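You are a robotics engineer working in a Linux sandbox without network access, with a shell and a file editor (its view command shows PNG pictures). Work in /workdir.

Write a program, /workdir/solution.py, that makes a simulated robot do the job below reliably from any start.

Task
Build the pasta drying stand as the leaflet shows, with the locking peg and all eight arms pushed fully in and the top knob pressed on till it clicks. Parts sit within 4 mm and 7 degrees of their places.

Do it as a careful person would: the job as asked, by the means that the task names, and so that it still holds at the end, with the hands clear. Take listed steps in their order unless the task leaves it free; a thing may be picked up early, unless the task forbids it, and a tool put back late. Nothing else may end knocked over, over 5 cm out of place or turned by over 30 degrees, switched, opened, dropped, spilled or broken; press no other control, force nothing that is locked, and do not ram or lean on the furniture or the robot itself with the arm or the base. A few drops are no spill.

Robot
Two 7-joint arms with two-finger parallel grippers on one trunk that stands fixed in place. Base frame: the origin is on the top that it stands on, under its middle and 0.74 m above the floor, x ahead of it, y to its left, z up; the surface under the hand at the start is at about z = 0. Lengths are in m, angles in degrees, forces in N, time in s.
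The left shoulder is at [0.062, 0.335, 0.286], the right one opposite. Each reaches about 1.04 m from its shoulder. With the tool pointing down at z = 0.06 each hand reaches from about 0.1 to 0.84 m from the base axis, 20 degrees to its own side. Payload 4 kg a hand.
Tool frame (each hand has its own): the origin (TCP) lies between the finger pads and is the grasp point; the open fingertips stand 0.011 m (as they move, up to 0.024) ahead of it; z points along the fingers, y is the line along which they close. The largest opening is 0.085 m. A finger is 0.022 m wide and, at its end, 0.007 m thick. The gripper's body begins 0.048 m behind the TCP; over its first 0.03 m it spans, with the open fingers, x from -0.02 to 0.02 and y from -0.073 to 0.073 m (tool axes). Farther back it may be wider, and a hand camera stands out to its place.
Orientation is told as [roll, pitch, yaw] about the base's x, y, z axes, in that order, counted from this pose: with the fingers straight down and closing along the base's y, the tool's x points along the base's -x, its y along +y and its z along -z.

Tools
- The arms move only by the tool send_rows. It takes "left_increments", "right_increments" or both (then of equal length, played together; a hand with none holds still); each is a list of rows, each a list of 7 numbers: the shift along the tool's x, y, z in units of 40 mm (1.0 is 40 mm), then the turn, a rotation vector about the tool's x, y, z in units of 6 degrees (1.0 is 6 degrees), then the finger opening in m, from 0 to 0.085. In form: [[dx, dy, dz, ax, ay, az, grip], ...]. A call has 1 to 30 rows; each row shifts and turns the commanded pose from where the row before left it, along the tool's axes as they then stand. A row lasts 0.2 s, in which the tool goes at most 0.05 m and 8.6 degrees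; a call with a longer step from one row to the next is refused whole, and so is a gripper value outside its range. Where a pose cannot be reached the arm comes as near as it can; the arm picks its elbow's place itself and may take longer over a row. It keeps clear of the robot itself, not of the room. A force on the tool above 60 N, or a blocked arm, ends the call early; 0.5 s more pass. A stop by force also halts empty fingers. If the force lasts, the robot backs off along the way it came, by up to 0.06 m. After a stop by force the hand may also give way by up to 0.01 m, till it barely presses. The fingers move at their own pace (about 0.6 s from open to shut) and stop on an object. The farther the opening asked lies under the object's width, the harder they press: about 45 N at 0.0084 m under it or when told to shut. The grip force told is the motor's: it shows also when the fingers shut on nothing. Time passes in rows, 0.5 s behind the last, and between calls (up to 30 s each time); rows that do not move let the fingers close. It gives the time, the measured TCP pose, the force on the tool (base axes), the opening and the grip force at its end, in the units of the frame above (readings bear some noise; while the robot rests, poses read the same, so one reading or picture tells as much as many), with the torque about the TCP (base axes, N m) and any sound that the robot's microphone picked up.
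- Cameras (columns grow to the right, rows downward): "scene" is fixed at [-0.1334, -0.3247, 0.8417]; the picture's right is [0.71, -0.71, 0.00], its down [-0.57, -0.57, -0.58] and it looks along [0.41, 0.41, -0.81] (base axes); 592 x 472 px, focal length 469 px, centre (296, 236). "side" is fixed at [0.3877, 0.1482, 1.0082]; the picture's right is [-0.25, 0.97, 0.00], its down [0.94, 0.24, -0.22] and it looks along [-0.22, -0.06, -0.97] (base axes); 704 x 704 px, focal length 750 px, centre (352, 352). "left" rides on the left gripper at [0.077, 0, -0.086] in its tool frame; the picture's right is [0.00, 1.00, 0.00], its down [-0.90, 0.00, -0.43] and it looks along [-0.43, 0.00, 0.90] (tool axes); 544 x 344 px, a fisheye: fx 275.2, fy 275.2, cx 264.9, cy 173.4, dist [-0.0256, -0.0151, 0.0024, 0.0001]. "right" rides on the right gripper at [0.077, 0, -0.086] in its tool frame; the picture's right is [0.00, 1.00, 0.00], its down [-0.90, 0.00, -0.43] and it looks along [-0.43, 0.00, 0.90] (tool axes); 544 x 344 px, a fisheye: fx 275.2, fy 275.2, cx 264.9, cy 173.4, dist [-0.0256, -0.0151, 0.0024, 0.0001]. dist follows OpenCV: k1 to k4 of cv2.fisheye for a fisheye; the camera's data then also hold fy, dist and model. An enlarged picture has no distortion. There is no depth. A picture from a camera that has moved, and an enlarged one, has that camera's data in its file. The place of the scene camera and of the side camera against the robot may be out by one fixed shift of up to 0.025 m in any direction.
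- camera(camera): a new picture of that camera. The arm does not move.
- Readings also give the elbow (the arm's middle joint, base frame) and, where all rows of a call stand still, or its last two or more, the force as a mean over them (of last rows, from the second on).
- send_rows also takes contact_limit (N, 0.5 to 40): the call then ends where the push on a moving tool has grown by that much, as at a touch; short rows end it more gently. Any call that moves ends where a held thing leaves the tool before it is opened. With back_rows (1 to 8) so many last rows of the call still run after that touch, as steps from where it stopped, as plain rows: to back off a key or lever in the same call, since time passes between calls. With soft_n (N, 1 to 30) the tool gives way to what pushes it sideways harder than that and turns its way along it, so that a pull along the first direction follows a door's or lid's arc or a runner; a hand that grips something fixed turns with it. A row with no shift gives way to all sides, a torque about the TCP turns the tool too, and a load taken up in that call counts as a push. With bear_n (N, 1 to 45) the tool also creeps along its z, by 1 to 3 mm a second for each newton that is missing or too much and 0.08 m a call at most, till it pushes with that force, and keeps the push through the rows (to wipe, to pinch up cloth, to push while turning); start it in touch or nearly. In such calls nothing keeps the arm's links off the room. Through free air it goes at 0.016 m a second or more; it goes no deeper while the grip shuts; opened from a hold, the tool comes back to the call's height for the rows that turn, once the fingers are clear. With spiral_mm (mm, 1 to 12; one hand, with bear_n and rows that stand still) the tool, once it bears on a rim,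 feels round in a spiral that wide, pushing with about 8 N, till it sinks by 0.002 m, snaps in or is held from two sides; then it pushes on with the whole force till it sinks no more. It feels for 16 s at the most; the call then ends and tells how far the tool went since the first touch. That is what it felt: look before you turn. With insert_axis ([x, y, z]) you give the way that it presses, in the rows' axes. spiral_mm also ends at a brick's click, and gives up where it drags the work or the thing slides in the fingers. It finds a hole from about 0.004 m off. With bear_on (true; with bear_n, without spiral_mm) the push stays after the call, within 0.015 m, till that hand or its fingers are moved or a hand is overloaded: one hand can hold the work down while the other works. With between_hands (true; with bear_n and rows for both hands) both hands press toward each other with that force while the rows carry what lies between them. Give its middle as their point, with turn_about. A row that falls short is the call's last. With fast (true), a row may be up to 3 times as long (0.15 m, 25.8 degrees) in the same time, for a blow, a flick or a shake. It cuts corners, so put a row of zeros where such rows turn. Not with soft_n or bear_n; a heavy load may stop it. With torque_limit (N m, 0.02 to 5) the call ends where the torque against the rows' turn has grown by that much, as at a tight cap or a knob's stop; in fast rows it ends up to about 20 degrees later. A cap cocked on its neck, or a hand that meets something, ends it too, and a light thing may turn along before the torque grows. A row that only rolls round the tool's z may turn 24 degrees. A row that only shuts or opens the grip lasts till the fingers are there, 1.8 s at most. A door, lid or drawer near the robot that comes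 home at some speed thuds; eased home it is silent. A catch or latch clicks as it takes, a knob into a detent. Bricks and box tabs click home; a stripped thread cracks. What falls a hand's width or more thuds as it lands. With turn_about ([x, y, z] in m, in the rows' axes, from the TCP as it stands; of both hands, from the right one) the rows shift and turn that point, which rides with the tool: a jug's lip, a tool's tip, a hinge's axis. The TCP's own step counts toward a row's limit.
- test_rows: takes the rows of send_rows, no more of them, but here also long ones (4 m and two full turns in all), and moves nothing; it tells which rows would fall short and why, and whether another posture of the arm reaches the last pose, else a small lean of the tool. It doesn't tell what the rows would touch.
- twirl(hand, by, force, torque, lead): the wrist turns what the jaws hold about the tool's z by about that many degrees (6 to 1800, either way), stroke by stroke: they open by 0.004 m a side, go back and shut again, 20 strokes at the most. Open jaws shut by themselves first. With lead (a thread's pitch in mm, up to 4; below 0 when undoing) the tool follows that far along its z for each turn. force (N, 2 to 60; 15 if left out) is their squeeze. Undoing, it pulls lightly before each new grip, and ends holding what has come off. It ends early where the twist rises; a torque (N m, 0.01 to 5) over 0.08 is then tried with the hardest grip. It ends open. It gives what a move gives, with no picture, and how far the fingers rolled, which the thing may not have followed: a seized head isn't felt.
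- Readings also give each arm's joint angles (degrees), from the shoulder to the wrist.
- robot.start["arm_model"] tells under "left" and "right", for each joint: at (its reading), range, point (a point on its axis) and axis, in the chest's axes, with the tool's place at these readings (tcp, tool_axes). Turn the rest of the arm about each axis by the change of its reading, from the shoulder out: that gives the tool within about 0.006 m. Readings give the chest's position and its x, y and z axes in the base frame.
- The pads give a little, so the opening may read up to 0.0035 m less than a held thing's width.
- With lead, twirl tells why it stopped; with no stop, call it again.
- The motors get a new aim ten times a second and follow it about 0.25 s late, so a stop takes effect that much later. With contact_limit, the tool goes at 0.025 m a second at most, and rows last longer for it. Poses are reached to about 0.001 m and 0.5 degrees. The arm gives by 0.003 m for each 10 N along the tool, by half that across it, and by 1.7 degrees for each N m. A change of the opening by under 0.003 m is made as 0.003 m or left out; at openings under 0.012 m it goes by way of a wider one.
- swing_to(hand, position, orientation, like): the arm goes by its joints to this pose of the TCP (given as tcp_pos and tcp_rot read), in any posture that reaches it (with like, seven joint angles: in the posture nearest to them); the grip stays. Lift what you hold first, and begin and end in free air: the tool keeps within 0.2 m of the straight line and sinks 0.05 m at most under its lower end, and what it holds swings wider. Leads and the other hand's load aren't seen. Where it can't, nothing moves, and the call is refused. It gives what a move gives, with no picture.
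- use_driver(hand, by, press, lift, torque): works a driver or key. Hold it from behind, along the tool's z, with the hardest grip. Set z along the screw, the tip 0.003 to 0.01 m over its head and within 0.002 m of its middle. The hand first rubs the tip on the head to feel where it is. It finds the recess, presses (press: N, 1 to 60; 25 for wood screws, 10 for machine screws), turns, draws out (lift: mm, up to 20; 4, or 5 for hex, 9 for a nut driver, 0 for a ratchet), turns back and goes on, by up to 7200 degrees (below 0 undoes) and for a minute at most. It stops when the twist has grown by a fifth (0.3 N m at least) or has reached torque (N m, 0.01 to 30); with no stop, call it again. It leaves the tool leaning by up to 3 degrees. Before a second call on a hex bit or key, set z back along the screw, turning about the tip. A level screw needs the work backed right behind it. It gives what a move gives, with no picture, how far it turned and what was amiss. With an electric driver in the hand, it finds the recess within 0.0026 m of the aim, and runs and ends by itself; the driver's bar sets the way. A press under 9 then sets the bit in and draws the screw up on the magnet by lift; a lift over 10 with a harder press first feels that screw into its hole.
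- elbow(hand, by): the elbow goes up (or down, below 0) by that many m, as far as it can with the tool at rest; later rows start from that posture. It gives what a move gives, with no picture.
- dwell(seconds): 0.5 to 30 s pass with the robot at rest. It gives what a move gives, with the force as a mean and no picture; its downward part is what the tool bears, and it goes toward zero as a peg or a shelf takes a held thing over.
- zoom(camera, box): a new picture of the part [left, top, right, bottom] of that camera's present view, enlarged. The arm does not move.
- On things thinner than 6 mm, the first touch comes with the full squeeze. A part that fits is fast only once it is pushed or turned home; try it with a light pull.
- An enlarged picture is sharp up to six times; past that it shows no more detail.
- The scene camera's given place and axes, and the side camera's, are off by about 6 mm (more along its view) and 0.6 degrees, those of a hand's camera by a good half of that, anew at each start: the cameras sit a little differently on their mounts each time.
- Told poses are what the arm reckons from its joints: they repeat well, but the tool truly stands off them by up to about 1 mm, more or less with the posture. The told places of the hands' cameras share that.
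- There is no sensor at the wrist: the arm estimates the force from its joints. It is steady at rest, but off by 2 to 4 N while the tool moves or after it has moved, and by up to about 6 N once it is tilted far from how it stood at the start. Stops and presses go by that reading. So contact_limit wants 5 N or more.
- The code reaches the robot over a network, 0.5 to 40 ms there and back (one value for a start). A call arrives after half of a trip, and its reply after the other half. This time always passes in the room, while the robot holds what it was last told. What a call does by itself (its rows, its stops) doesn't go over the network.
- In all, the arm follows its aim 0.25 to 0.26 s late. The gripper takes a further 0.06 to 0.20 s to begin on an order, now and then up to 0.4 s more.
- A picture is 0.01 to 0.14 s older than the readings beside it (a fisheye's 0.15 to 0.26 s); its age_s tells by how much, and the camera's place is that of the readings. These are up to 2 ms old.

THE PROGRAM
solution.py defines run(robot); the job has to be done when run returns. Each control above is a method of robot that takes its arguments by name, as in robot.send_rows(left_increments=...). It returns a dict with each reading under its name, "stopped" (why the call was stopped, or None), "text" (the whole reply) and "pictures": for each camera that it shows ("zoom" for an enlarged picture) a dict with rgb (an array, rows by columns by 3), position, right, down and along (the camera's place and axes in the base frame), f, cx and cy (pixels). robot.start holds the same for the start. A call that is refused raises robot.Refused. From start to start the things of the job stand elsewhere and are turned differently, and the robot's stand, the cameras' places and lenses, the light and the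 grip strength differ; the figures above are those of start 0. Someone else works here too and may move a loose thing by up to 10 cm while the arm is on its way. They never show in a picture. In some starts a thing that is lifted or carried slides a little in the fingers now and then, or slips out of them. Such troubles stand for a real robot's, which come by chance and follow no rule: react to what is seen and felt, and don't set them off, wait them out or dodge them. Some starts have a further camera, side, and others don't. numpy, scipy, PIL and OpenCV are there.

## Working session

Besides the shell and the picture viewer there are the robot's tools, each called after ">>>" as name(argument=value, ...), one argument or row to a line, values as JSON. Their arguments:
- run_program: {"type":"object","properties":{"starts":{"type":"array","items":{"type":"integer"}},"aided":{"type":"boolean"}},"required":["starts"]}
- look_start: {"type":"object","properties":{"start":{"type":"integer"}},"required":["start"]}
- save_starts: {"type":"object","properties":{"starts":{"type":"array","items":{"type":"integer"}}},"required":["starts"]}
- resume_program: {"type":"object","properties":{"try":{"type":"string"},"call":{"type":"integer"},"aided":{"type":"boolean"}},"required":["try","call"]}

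Start 0 reads:
time_s: 0.0
left_tcp_pos: [0.474, 0.4108, 0.252]
left_tcp_rot: [0.0, 0.0, -0.1]
left_wrist_force: [0.0, 0.0, 0.0]
left_ft_torque: [0.0, 0.0, 0.0]
left_opening: 0.0851
left_finger_force: 0.1
left_joint angles: [27.2, 24.2, 55.2, 96.2, -20.9, 70.7, -147.2]
left_elbow: [0.221, 0.2562, 0.668]
right_tcp_pos: [0.376, -0.0068, 0.2757]
right_tcp_rot: [0.0, 0.0, 0.0]
right_wrist_force: [0.0, 0.0, 0.0]
right_ft_torque: [0.0, 0.0, 0.0]
right_opening: 0.0851
right_finger_force: 0.1
right_joint angles: [44.8, 21.2, -1.0, 86.1, 0.4, 72.7, 134.2]
right_elbow: [0.171, -0.227, 0.6781]
chest position: [0.0001, -0.0002, 0.2858]
chest axes: [[1.0, -0.0004, 0.0], [0.0004, 1.0, 0.0], [0.0, 0.0, 1.0]]
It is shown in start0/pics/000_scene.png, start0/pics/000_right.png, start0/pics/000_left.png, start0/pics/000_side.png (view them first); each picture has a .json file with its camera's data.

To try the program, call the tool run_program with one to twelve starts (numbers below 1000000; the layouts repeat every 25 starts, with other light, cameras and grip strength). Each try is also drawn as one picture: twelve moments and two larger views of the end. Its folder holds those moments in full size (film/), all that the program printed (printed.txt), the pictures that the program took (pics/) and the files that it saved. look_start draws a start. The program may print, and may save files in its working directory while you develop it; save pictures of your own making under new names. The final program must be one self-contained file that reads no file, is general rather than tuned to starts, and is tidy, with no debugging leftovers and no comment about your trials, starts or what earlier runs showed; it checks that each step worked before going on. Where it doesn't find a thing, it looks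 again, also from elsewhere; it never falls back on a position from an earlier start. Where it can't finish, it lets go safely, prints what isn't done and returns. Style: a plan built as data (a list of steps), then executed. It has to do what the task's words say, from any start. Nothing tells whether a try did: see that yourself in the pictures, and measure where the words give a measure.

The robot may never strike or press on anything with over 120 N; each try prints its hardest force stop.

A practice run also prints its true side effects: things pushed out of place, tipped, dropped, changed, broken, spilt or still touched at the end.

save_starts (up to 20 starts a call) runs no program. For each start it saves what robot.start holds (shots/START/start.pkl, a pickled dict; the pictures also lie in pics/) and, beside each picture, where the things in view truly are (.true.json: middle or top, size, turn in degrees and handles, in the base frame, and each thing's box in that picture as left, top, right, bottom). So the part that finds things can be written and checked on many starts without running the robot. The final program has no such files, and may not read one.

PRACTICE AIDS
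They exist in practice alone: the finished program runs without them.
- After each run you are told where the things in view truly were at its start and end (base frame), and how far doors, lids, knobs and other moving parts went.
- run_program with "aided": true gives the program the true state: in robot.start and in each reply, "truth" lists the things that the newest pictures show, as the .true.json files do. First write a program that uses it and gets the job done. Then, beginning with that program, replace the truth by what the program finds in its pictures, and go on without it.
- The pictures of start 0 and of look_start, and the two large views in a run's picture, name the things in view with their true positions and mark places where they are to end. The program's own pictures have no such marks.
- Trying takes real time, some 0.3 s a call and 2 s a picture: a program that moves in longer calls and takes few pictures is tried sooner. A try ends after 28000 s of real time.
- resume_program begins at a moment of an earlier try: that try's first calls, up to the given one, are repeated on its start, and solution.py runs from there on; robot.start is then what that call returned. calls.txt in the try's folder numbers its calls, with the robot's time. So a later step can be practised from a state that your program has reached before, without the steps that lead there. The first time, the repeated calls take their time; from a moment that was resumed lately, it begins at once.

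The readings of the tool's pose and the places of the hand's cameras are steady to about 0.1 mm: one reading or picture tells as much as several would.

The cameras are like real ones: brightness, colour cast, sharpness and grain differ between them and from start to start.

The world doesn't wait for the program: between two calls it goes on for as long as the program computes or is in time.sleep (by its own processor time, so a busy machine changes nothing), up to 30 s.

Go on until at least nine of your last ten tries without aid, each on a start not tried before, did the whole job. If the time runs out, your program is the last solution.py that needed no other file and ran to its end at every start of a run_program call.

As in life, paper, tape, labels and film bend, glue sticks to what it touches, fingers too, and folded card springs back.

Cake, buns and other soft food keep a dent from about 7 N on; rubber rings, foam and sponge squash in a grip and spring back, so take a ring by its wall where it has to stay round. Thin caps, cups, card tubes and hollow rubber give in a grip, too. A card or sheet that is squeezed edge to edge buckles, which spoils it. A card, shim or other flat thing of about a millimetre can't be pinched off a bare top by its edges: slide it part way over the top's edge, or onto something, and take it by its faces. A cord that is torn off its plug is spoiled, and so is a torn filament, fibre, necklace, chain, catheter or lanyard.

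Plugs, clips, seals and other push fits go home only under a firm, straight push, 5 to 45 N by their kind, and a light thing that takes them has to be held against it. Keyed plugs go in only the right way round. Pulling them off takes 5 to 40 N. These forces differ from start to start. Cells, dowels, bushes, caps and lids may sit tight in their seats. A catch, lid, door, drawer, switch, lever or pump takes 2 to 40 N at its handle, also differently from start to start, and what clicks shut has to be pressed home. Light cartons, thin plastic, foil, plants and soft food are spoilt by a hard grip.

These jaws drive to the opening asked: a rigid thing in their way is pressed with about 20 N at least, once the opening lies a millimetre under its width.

```bash
cd /workdir; ls -laR . | head -50; cat start0/pics/*.json; nproc; free -g; python3 -V
```

```text
.:
total 16
drwxr-xr-x  4 agent agent 4096 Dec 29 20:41 .
drwxr-xr-x 22 root  root  4096 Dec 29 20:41 ..
drwxr-xr-x  2 agent agent 4096 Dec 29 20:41 pics
drwxr-xr-x  3 agent agent 4096 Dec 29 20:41 start0

./pics:
total 8
drwxr-xr-x 2 agent agent 4096 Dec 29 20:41 .
drwxr-xr-x 4 agent agent 4096 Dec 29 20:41 ..

./start0:
total 12
drwxr-xr-x 3 agent agent 4096 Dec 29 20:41 .
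drwxr-xr-x 4 agent agent 4096 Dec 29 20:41 ..
drwxr-xr-x 2 agent agent 4096 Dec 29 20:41 pics

./start0/pics:
total 1932
drwxr-xr-x 2 agent agent   4096 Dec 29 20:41 .
drwxr-xr-x 3 agent agent   4096 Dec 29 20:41 ..
-rw-r--r-- 1 agent agent    273 Jan  1  1970 000_left.json
-rw-r--r-- 1 agent agent 280545 Jan  1  1970 000_left.png
-rw-r--r-- 1 agent agent    272 Jan  1  1970 000_right.json
-rw-r--r-- 1 agent agent 320651 Jan  1  1970 000_right.png
-rw-r--r-- 1 agent agent    199 Jan  1  1970 000_scene.json
-rw-r--r-- 1 agent agent 522480 Jan  1  1970 000_scene.png
-rw-r--r-- 1 agent agent    198 Jan  1  1970 000_side.json
-rw-r--r-- 1 agent agent 822886 Jan  1  1970 000_side.png
{"position": [0.3979, 0.4102, 0.3374], "right": [0.0026, 1.0, 0.0001], "down": [0.9029, -0.0024, 0.4299], "along": [0.4299, -0.0009, -0.9029], "f": 275.2, "cx": 264.9, "cy": 173.4, "fy": 275.2, "dist": [-0.0256, -0.0151, 0.0024, 0.0001], "model": "fisheye", "age_s": 0.246}{"position": [0.2995, -0.0067, 0.3614], "right": [0.0014, 1.0, 0.0004], "down": [0.903, -0.0014, 0.4296], "along": [0.4296, -0.0003, -0.903], "f": 275.2, "cx": 264.9, "cy": 173.4, "fy": 275.2, "dist": [-0.0256, -0.0151, 0.0024, 0.0001], "model": "fisheye", "age_s": 0.212}{"position": [-0.1334, -0.3247, 0.8417], "right": [0.7075, -0.7067, 0.0], "down": [-0.5738, -0.5745, -0.5837], "along": [0.4125, 0.4129, -0.812], "f": 469.3, "cx": 296.0, "cy": 236.0, "age_s": 0.032}{"position": [0.3877, 0.1482, 1.0082], "right": [-0.2495, 0.9684, 0.0], "down": [0.9439, 0.2432, -0.2234], "along": [-0.2164, -0.0558, -0.9747], "f": 749.6, "cx": 352.0, "cy": 352.0, "age_s": 0.046}2
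               total        used        free      shared  buff/cache   available
Mem:               3           0           3           0           0           3
Swap:              0           0           0
Python 3.13.15
```

View /workdir/start0/pics/000_scene.png

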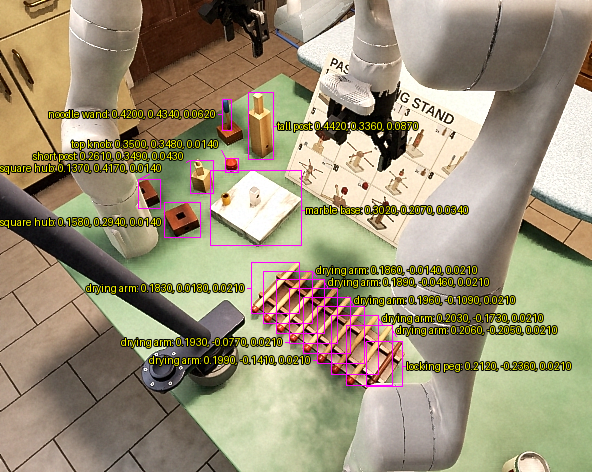

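View /workdir/start0/pics/000_side.png

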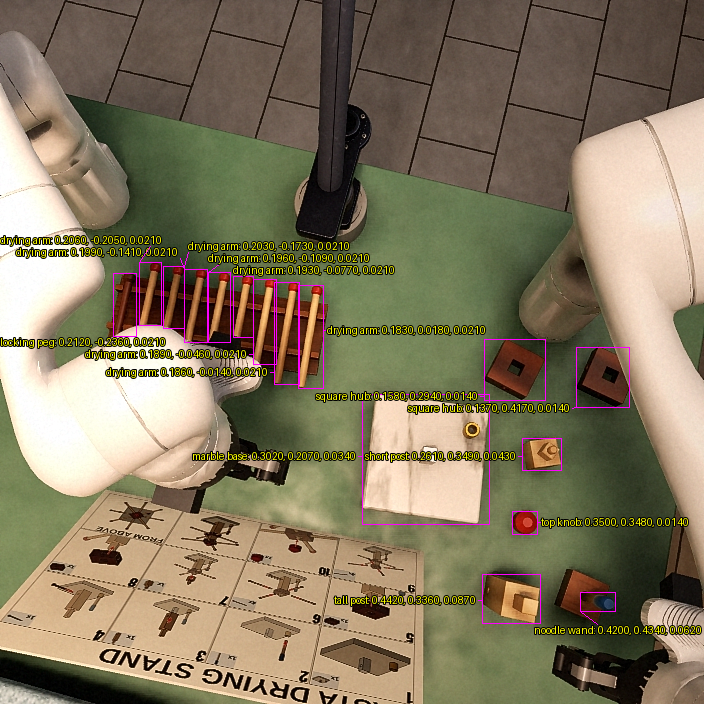

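View /workdir/start0/pics/000_right.png

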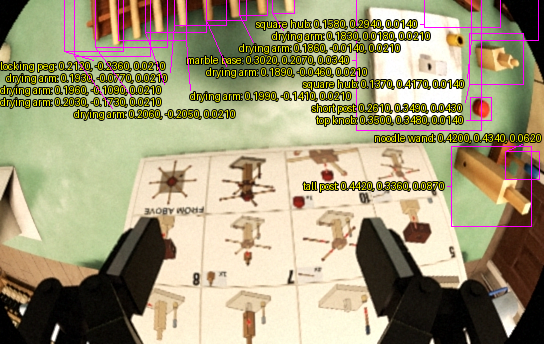

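View /workdir/start0/pics/000_left.png

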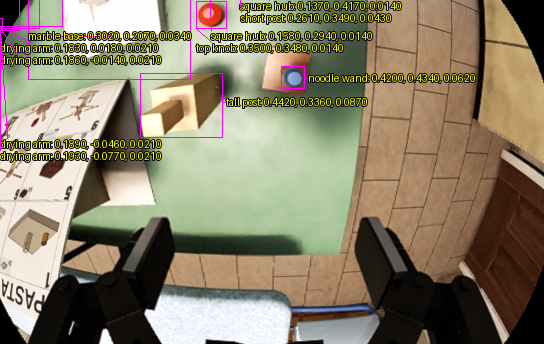

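>>> save_starts(
  starts=[0,1,2,3,4,5,6,7,8,9,10,11,12],
)

```text
shots/0: start.pkl, pics/000_scene.true.json, pics/000_right.true.json, pics/000_left.true.json, pics/000_side.true.json
shots/1: start.pkl, pics/000_scene.true.json, pics/000_right.true.json, pics/000_left.true.json, pics/000_side.true.json
shots/2: start.pkl, pics/000_scene.true.json, pics/000_right.true.json, pics/000_left.true.json, pics/000_side.true.json
shots/3: start.pkl, pics/000_scene.true.json, pics/000_right.true.json, pics/000_left.true.json, pics/000_side.true.json
shots/4: start.pkl, pics/000_scene.true.json, pics/000_right.true.json, pics/000_left.true.json, pics/000_side.true.json
shots/5: start.pkl, pics/000_scene.true.json, pics/000_right.true.json, pics/000_left.true.json, pics/000_side.true.json
shots/6: start.pkl, pics/000_scene.true.json, pics/000_right.true.json, pics/000_left.true.json, pics/000_side.true.json
shots/7: start.pkl, pics/000_scene.true.json, pics/000_right.true.json, pics/000_left.true.json, pics/000_side.true.json
shots/8: start.pkl, pics/000_scene.true.json, pics/000_right.true.json, pics/000_left.true.json, pics/000_side.true.json
shots/9: start.pkl, pics/000_scene.true.json, pics/000_right.true.json, pics/000_left.true.json, pics/000_side.true.json
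shots/10: start.pkl, pics/000_scene.true.json, pics/000_right.true.json, pics/000_left.true.json, pics/000_side.true.json
shots/11: start.pkl, pics/000_scene.true.json, pics/000_right.true.json, pics/000_left.true.json, pics/000_side.true.json
shots/12: start.pkl, pics/000_scene.true.json, pics/000_right.true.json, pics/000_left.true.json, pics/000_side.true.json
```

```bash
cd /workdir; cat > solution.py <<'E'
import pickle
def run(robot):
    print(robot.start.keys())
    print(robot.start['arm_model'])
    print(robot.start['text'])
    print([m for m in dir(robot) if not m.startswith('_')])
    for box in ([0,470,440,704],[0,480,220,620],[200,500,440,650],[0,560,220,704],[200,560,440,704],[350,320,650,640],[100,240,340,400]):
        r=robot.zoom(camera='side',box=box)
        print(r['text'])
    for box in ([120,140,470,344],[120,140,300,260],[280,140,460,260]):
        r=robot.zoom(camera='right',box=box)
    r=robot.zoom(camera='scene',box=[280,50,490,250])
    r=robot.zoom(camera='scene',box=[130,80,310,250])
    print(r['text'])
    print({k:(v.shape if hasattr(v,'shape') else v) for k,v in r['pictures']['zoom'].items()})
E
```

```text
(no output)
```

>>> run_program(
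  starts=[0],
  aided=true,
)

```text
start 0: the program ran to its end; ended at 0 s after 12 calls; force stops 0; side effects: none; picture: runs/002_start0/film.png
truly, at the start (base frame, m): marble base middle [0.302, 0.207, 0.034], turned -83.0 degrees; tall post middle [0.442, 0.336, 0.087], turned -87.0 degrees; locking peg middle [0.212, -0.236, 0.021], turned -174.0 degrees; square hub middle [0.158, 0.294, 0.014], turned -104.0 degrees; drying arm middle [0.183, 0.018, 0.021], turned -174.0 degrees; drying arm middle [0.186, -0.014, 0.021], turned -174.0 degrees; drying arm middle [0.189, -0.046, 0.021], turned -174.0 degrees; drying arm middle [0.193, -0.077, 0.021], turned -174.0 degrees; square hub middle [0.137, 0.417, 0.014], turned -102.0 degrees; drying arm middle [0.196, -0.109, 0.021], turned -174.0 degrees; drying arm middle [0.199, -0.141, 0.021], turned -174.0 degrees; drying arm middle [0.203, -0.173, 0.021], turned -174.0 degrees; drying arm middle [0.206, -0.205, 0.021], turned -174.0 degrees; short post middle [0.261, 0.349, 0.043], turned -68.0 degrees; noodle wand middle [0.42, 0.434, 0.062], turned -99.0 degrees; top knob middle [0.35, 0.348, 0.014], turned -73.0 degrees
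truly, at the end (base frame, m): marble base middle [0.302, 0.207, 0.034], turned -83.0 degrees; tall post middle [0.442, 0.336, 0.087], turned -87.0 degrees; locking peg middle [0.212, -0.236, 0.021], turned -174.0 degrees; square hub middle [0.158, 0.294, 0.014], turned -104.0 degrees; drying arm middle [0.183, 0.018, 0.021], turned -174.0 degrees; drying arm middle [0.186, -0.014, 0.021], turned -174.0 degrees; drying arm middle [0.189, -0.046, 0.021], turned -174.0 degrees; drying arm middle [0.193, -0.077, 0.021], turned -174.0 degrees; square hub middle [0.137, 0.417, 0.014], turned -102.0 degrees; drying arm middle [0.196, -0.109, 0.021], turned -174.0 degrees; drying arm middle [0.199, -0.141, 0.021], turned -174.0 degrees; drying arm middle [0.203, -0.173, 0.021], turned -174.0 degrees; drying arm middle [0.206, -0.205, 0.021], turned -174.0 degrees; short post middle [0.261, 0.349, 0.043], turned -68.0 degrees; noodle wand middle [0.42, 0.434, 0.062], turned -99.0 degrees; top knob middle [0.35, 0.348, 0.014], turned -73.0 degrees
.1283], [0.0625, 0.3348, 0.0], [0.142, 0.3011, 0.192], [0.2212, 0.2563, 0.3818], [0.3893, 0.3572, 0.3108], [0.4735, 0.4111, 0.2758], [0.4737, 0.4109, 0.1083]], 'axis': [[0.0, 0.0, -1.0], [0.4569, 0.8895, 0.0], [0.3642, -0.1871, 0.9123], [-0.4059, 0.8498, 0.3363], [0.7941, 0.5101, -0.3304], [-0.5406, 0.8413, -0.0005], [0.0006, -0.0002, -1.0]], 'slides': [False, False, False, False, False, False, False], 'tcp': [0.4738, 0.4109, -0.0337], 'tool_axes': [[-1.0, 0.0014, -0.0006], [0.0014, 1.0, -0.0002], [0.0006, -0.0002, -1.0]]}, 'right': {'at': [44.75, 21.16, -1.04, 86.09, 0.39, 72.73, 134.15], 'range': [[-175.0, 175.0], [-126.0, 126.0], [-175.0, 175.0], [2.0, 145.0], [-175.0, 175.0], [-117.0, 117.0], [-175.0, 175.0]], 'point': [[0.06, -0.33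, -0.1283], [0.0638, -0.3338, 0.0], [0.1222, -0.2849, 0.1962], [0.1716, -0.227, 0.3925], [0.3057, -0.0797, 0.3307], [0.376, -0.007, 0.2993], [0.3759, -0.0068, 0.1319]], 'axis': [[0.0, 0.0, 1.0], [-0.704, 0.7102, 0.0], [-0.2564, -0.2541, -0.9326], [-0.716, 0.6981, 0.0066], [-0.6653, -0.6852, 0.2965], [-0.7174, 0.6967, 0.0001], [-0.0002, -0.0004, 1.0]], 'slides': [False, False, False, False, False, False, False], 'tcp': [0.376, -0.0068, -0.0102], 'tool_axes': [[-1.0, 0.0001, -0.0002], [0.0001, 1.0, 0.0004], [0.0002, 0.0004, -1.0]]}}
time_s: 0.0
left_tcp_pos: [0.474, 0.4108, 0.252]
left_tcp_rot: [0.0, 0.0, -0.1]
left_wrist_force: [0.0, 0.0, 0.0]
left_ft_torque: [0.0, 0.0, 0.0]
left_opening: 0.0851
left_finger_force: 0.1
left_joint angles: [27.2, 24.2, 55.2, 96.2, -20.9, 70.7, -147.2]
left_elbow: [0.221, 0.2562, 0.668]
right_tcp_pos: [0.376, -0.0068, 0.2757]
right_tcp_rot: [0.0, 0.0, 0.0]
right_wrist_force: [0.0, 0.0, 0.0]
right_ft_torque: [0.0, 0.0, 0.0]
right_opening: 0.0851
right_finger_force: 0.1
right_joint angles: [44.8, 21.2, -1.0, 86.1, 0.4, 72.7, 134.2]
right_elbow: [0.171, -0.227, 0.6781]
chest position: [0.0001, -0.0002, 0.2858]
chest axes: [[1.0, -0.0004, 0.0], [0.0004, 1.0, 0.0], [0.0, 0.0, 1.0]]
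['Refused', 'start']
1.60 times; it has an f, cx and cy of its own
3.20 times; it has an f, cx and cy of its own
2.93 times; it has an f, cx and cy of its own
3.20 times; it has an f, cx and cy of its own
2.93 times; it has an f, cx and cy of its own
2.20 times; it has an f, cx and cy of its own
2.93 times; it has an f, cx and cy of its own
2.78 times; it has an f, cx and cy of its own
{'position': (3,), 'right': (3,), 'down': (3,), 'along': (3,), 'f': 1302.9, 'cx': 507.0, 'cy': 433.1, 'age_s': 0.042, 'rgb': (472, 592, 3)}
```

```bash
cd /workdir; ls -R runs | head -80; cat runs/002_start0/calls.txt; head -c 1500 runs/002_start0/printed.txt; cat shots/0/pics/000_side.true.json
```

```text
runs:
002_start0

runs/002_start0:
calls.txt
film
film.png
pics
printed.txt
solution.py

runs/002_start0/film:
00_0s.png
01_0s.png
02_0s.png
03_0s.png
04_0s.png
05_0s.png
06_0s.png
07_0s.png
08_0s.png
09_0s.png
10_0s.png
11_0s.png

runs/002_start0/pics:
000_left.json
000_left.png
000_right.json
000_right.png
000_scene.json
000_scene.png
000_side.json
000_side.png
001_zoom.json
001_zoom.png
002_zoom.json
002_zoom.png
003_zoom.json
003_zoom.png
004_zoom.json
004_zoom.png
005_zoom.json
005_zoom.png
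006_zoom.json
006_zoom.png
007_zoom.json
007_zoom.png
008_zoom.json
008_zoom.png
009_zoom.json
009_zoom.png
010_zoom.json
010_zoom.png
011_zoom.json
011_zoom.png
012_zoom.json
012_zoom.png
1 0.0 s zoom
2 0.1 s zoom
3 0.1 s zoom
4 0.1 s zoom
5 0.1 s zoom
6 0.1 s zoom
7 0.1 s zoom
8 0.2 s zoom
9 0.2 s zoom
10 0.2 s zoom
11 0.2 s zoom
12 0.2 s zoom
dict_keys(['stopped', 'text', 'time_s', 'left_tcp_pos', 'left_tcp_rot', 'left_wrist_force', 'left_ft_torque', 'left_opening', 'left_finger_force', 'left_joint angles', 'left_elbow', 'right_tcp_pos', 'right_tcp_rot', 'right_wrist_force', 'right_ft_torque', 'right_opening', 'right_finger_force', 'right_joint angles', 'right_elbow', 'chest position', 'chest axes', 'truth', 'pictures', 'arm_model'])
{'left': {'at': [27.19, 24.17, 55.22, 96.18, -20.91, 70.69, -147.2], 'range': [[-175.0, 175.0], [-126.0, 126.0], [-175.0, 175.0], [2.0, 145.0], [-175.0, 175.0], [-117.0, 117.0], [-175.0, 175.0]], 'point': [[0.06, 0.33, -0.1283], [0.0625, 0.3348, 0.0], [0.142, 0.3011, 0.192], [0.2212, 0.2563, 0.3818], [0.3893, 0.3572, 0.3108], [0.4735, 0.4111, 0.2758], [0.4737, 0.4109, 0.1083]], 'axis': [[0.0, 0.0, -1.0], [0.4569, 0.8895, 0.0], [0.3642, -0.1871, 0.9123], [-0.4059, 0.8498, 0.3363], [0.7941, 0.5101, -0.3304], [-0.5406, 0.8413, -0.0005], [0.0006, -0.0002, -1.0]], 'slides': [False, False, False, False, False, False, False], 'tcp': [0.4738, 0.4109, -0.0337], 'tool_axes': [[-1.0, 0.0014, -0.0006], [0.0014, 1.0, -0.0002], [0.0006, -0.0002, -1.0]]}, 'right': {'at': [44.75, 21.16, -1.04, 86.09, 0.39, 72.73, 134.15], 'range': [[-175.0, 175.0], [-126.0, 126.0], [-175.0, 175.0], [2.0, 145.0], [-175.0, 175.0], [-117.0, 117.0], [-175.0, 175.0]], 'point': [[0.06, -0.33, -0.1283], [0.0638, -0.3338, 0.0], [0.1222, -0.2849, 0.1962], [0.1716, -0.227, 0.3925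], [0.3057, -0.0797, 0.3307], [0.376, -0.007, 0.{"time_s": 0.0, "things": [{"name": "marble base", "centre": [0.302, 0.207, 0.034], "size": [0.15, 0.15, 0.068], "yaw": -83.0, "tilt": 0, "foot_top_z": [0.0, 0.068], "box": [362, 394, 489, 524]}, {"name": "tall post", "centre": [0.442, 0.336, 0.087], "size": [0.038, 0.038, 0.173], "yaw": -87.0, "tilt": 0, "foot_top_z": [0.0, 0.173], "box": [482, 574, 540, 623]}, {"name": "locking peg", "centre": [0.212, -0.236, 0.021], "size": [0.104, 0.017, 0.017], "yaw": -174.0, "tilt": 0, "foot_top_z": [0.012, 0.029], "box": [113, 273, 136, 336]}, {"name": "square hub", "centre": [0.158, 0.294, 0.014], "size": [0.058, 0.058, 0.028], "yaw": -104.0, "tilt": 0, "foot_top_z": [0.0, 0.028], "box": [484, 339, 545, 400]}, {"name": "drying arm", "centre": [0.183, 0.018, 0.021], "size": [0.141, 0.015, 0.015], "yaw": -174.0, "tilt": 0, "foot_top_z": [0.013, 0.028], "box": [298, 285, 323, 388]}, {"name": "drying arm", "centre": [0.186, -0.014, 0.021], "size": [0.141, 0.015, 0.015], "yaw": -174.0, "tilt": 0, "foot_top_z": [0.013, 0.028], "box": [274, 282, 299, 384]}, {"name": "drying arm", "centre": [0.189, -0.046, 0.021], "size": [0.141, 0.015, 0.015], "yaw": -174.0, "tilt": 0, "foot_top_z": [0.013, 0.028], "box": [253, 279, 276, 364]}, {"name": "drying arm", "centre": [0.193, -0.077, 0.021], "size": [0.141, 0.015, 0.015], "yaw": -174.0, "tilt": 0, "foot_top_z": [0.013, 0.028], "box": [233, 276, 253, 337]}, {"name": "square hub", "centre": [0.137, 0.417, 0.014], "size": [0.058, 0.058, 0.028], "yaw": -102.0, "tilt": 0, "foot_top_z": [0.0, 0.028], "box": [576, 347, 629, 407]}, {"name": "drying arm", "centre": [0.196, -0.109, 0.021], "size": [0.141, 0.015, 0.015], "yaw": -174.0, "tilt": 0, "foot_top_z": [0.013, 0.028], "box": [208, 272, 230, 342]}, {"name":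 "drying arm", "centre": [0.199, -0.141, 0.021], "size": [0.141, 0.015, 0.015], "yaw": -174.0, "tilt": 0, "foot_top_z": [0.013, 0.028], "box": [184, 269, 207, 342]}, {"name": "drying arm", "centre": [0.203, -0.173, 0.021], "size": [0.141, 0.015, 0.015], "yaw": -174.0, "tilt": 0, "foot_top_z": [0.013, 0.028], "box": [163, 266, 184, 328]}, {"name": "drying arm", "centre": [0.206, -0.205, 0.021], "size": [0.141, 0.015, 0.015], "yaw": -174.0, "tilt": 0, "foot_top_z": [0.013, 0.028], "box": [139, 262, 161, 325]}, {"name": "short post", "centre": [0.261, 0.349, 0.043], "size": [0.034, 0.034, 0.086], "yaw": -68.0, "tilt": 0, "foot_top_z": [0.0, 0.086], "box": [522, 438, 561, 470]}, {"name": "noodle wand", "centre": [0.42, 0.434, 0.062], "size": [0.015, 0.015, 0.112], "yaw": -99.0, "tilt": 0, "foot_top_z": [0.006, 0.118], "box": [580, 592, 615, 611]}, {"name": "top knob", "centre": [0.35, 0.348, 0.014], "size": [0.029, 0.029, 0.028], "yaw": -73.0, "tilt": 0, "foot_top_z": [0.0, 0.028], "box": [512, 511, 537, 534]}]}
```

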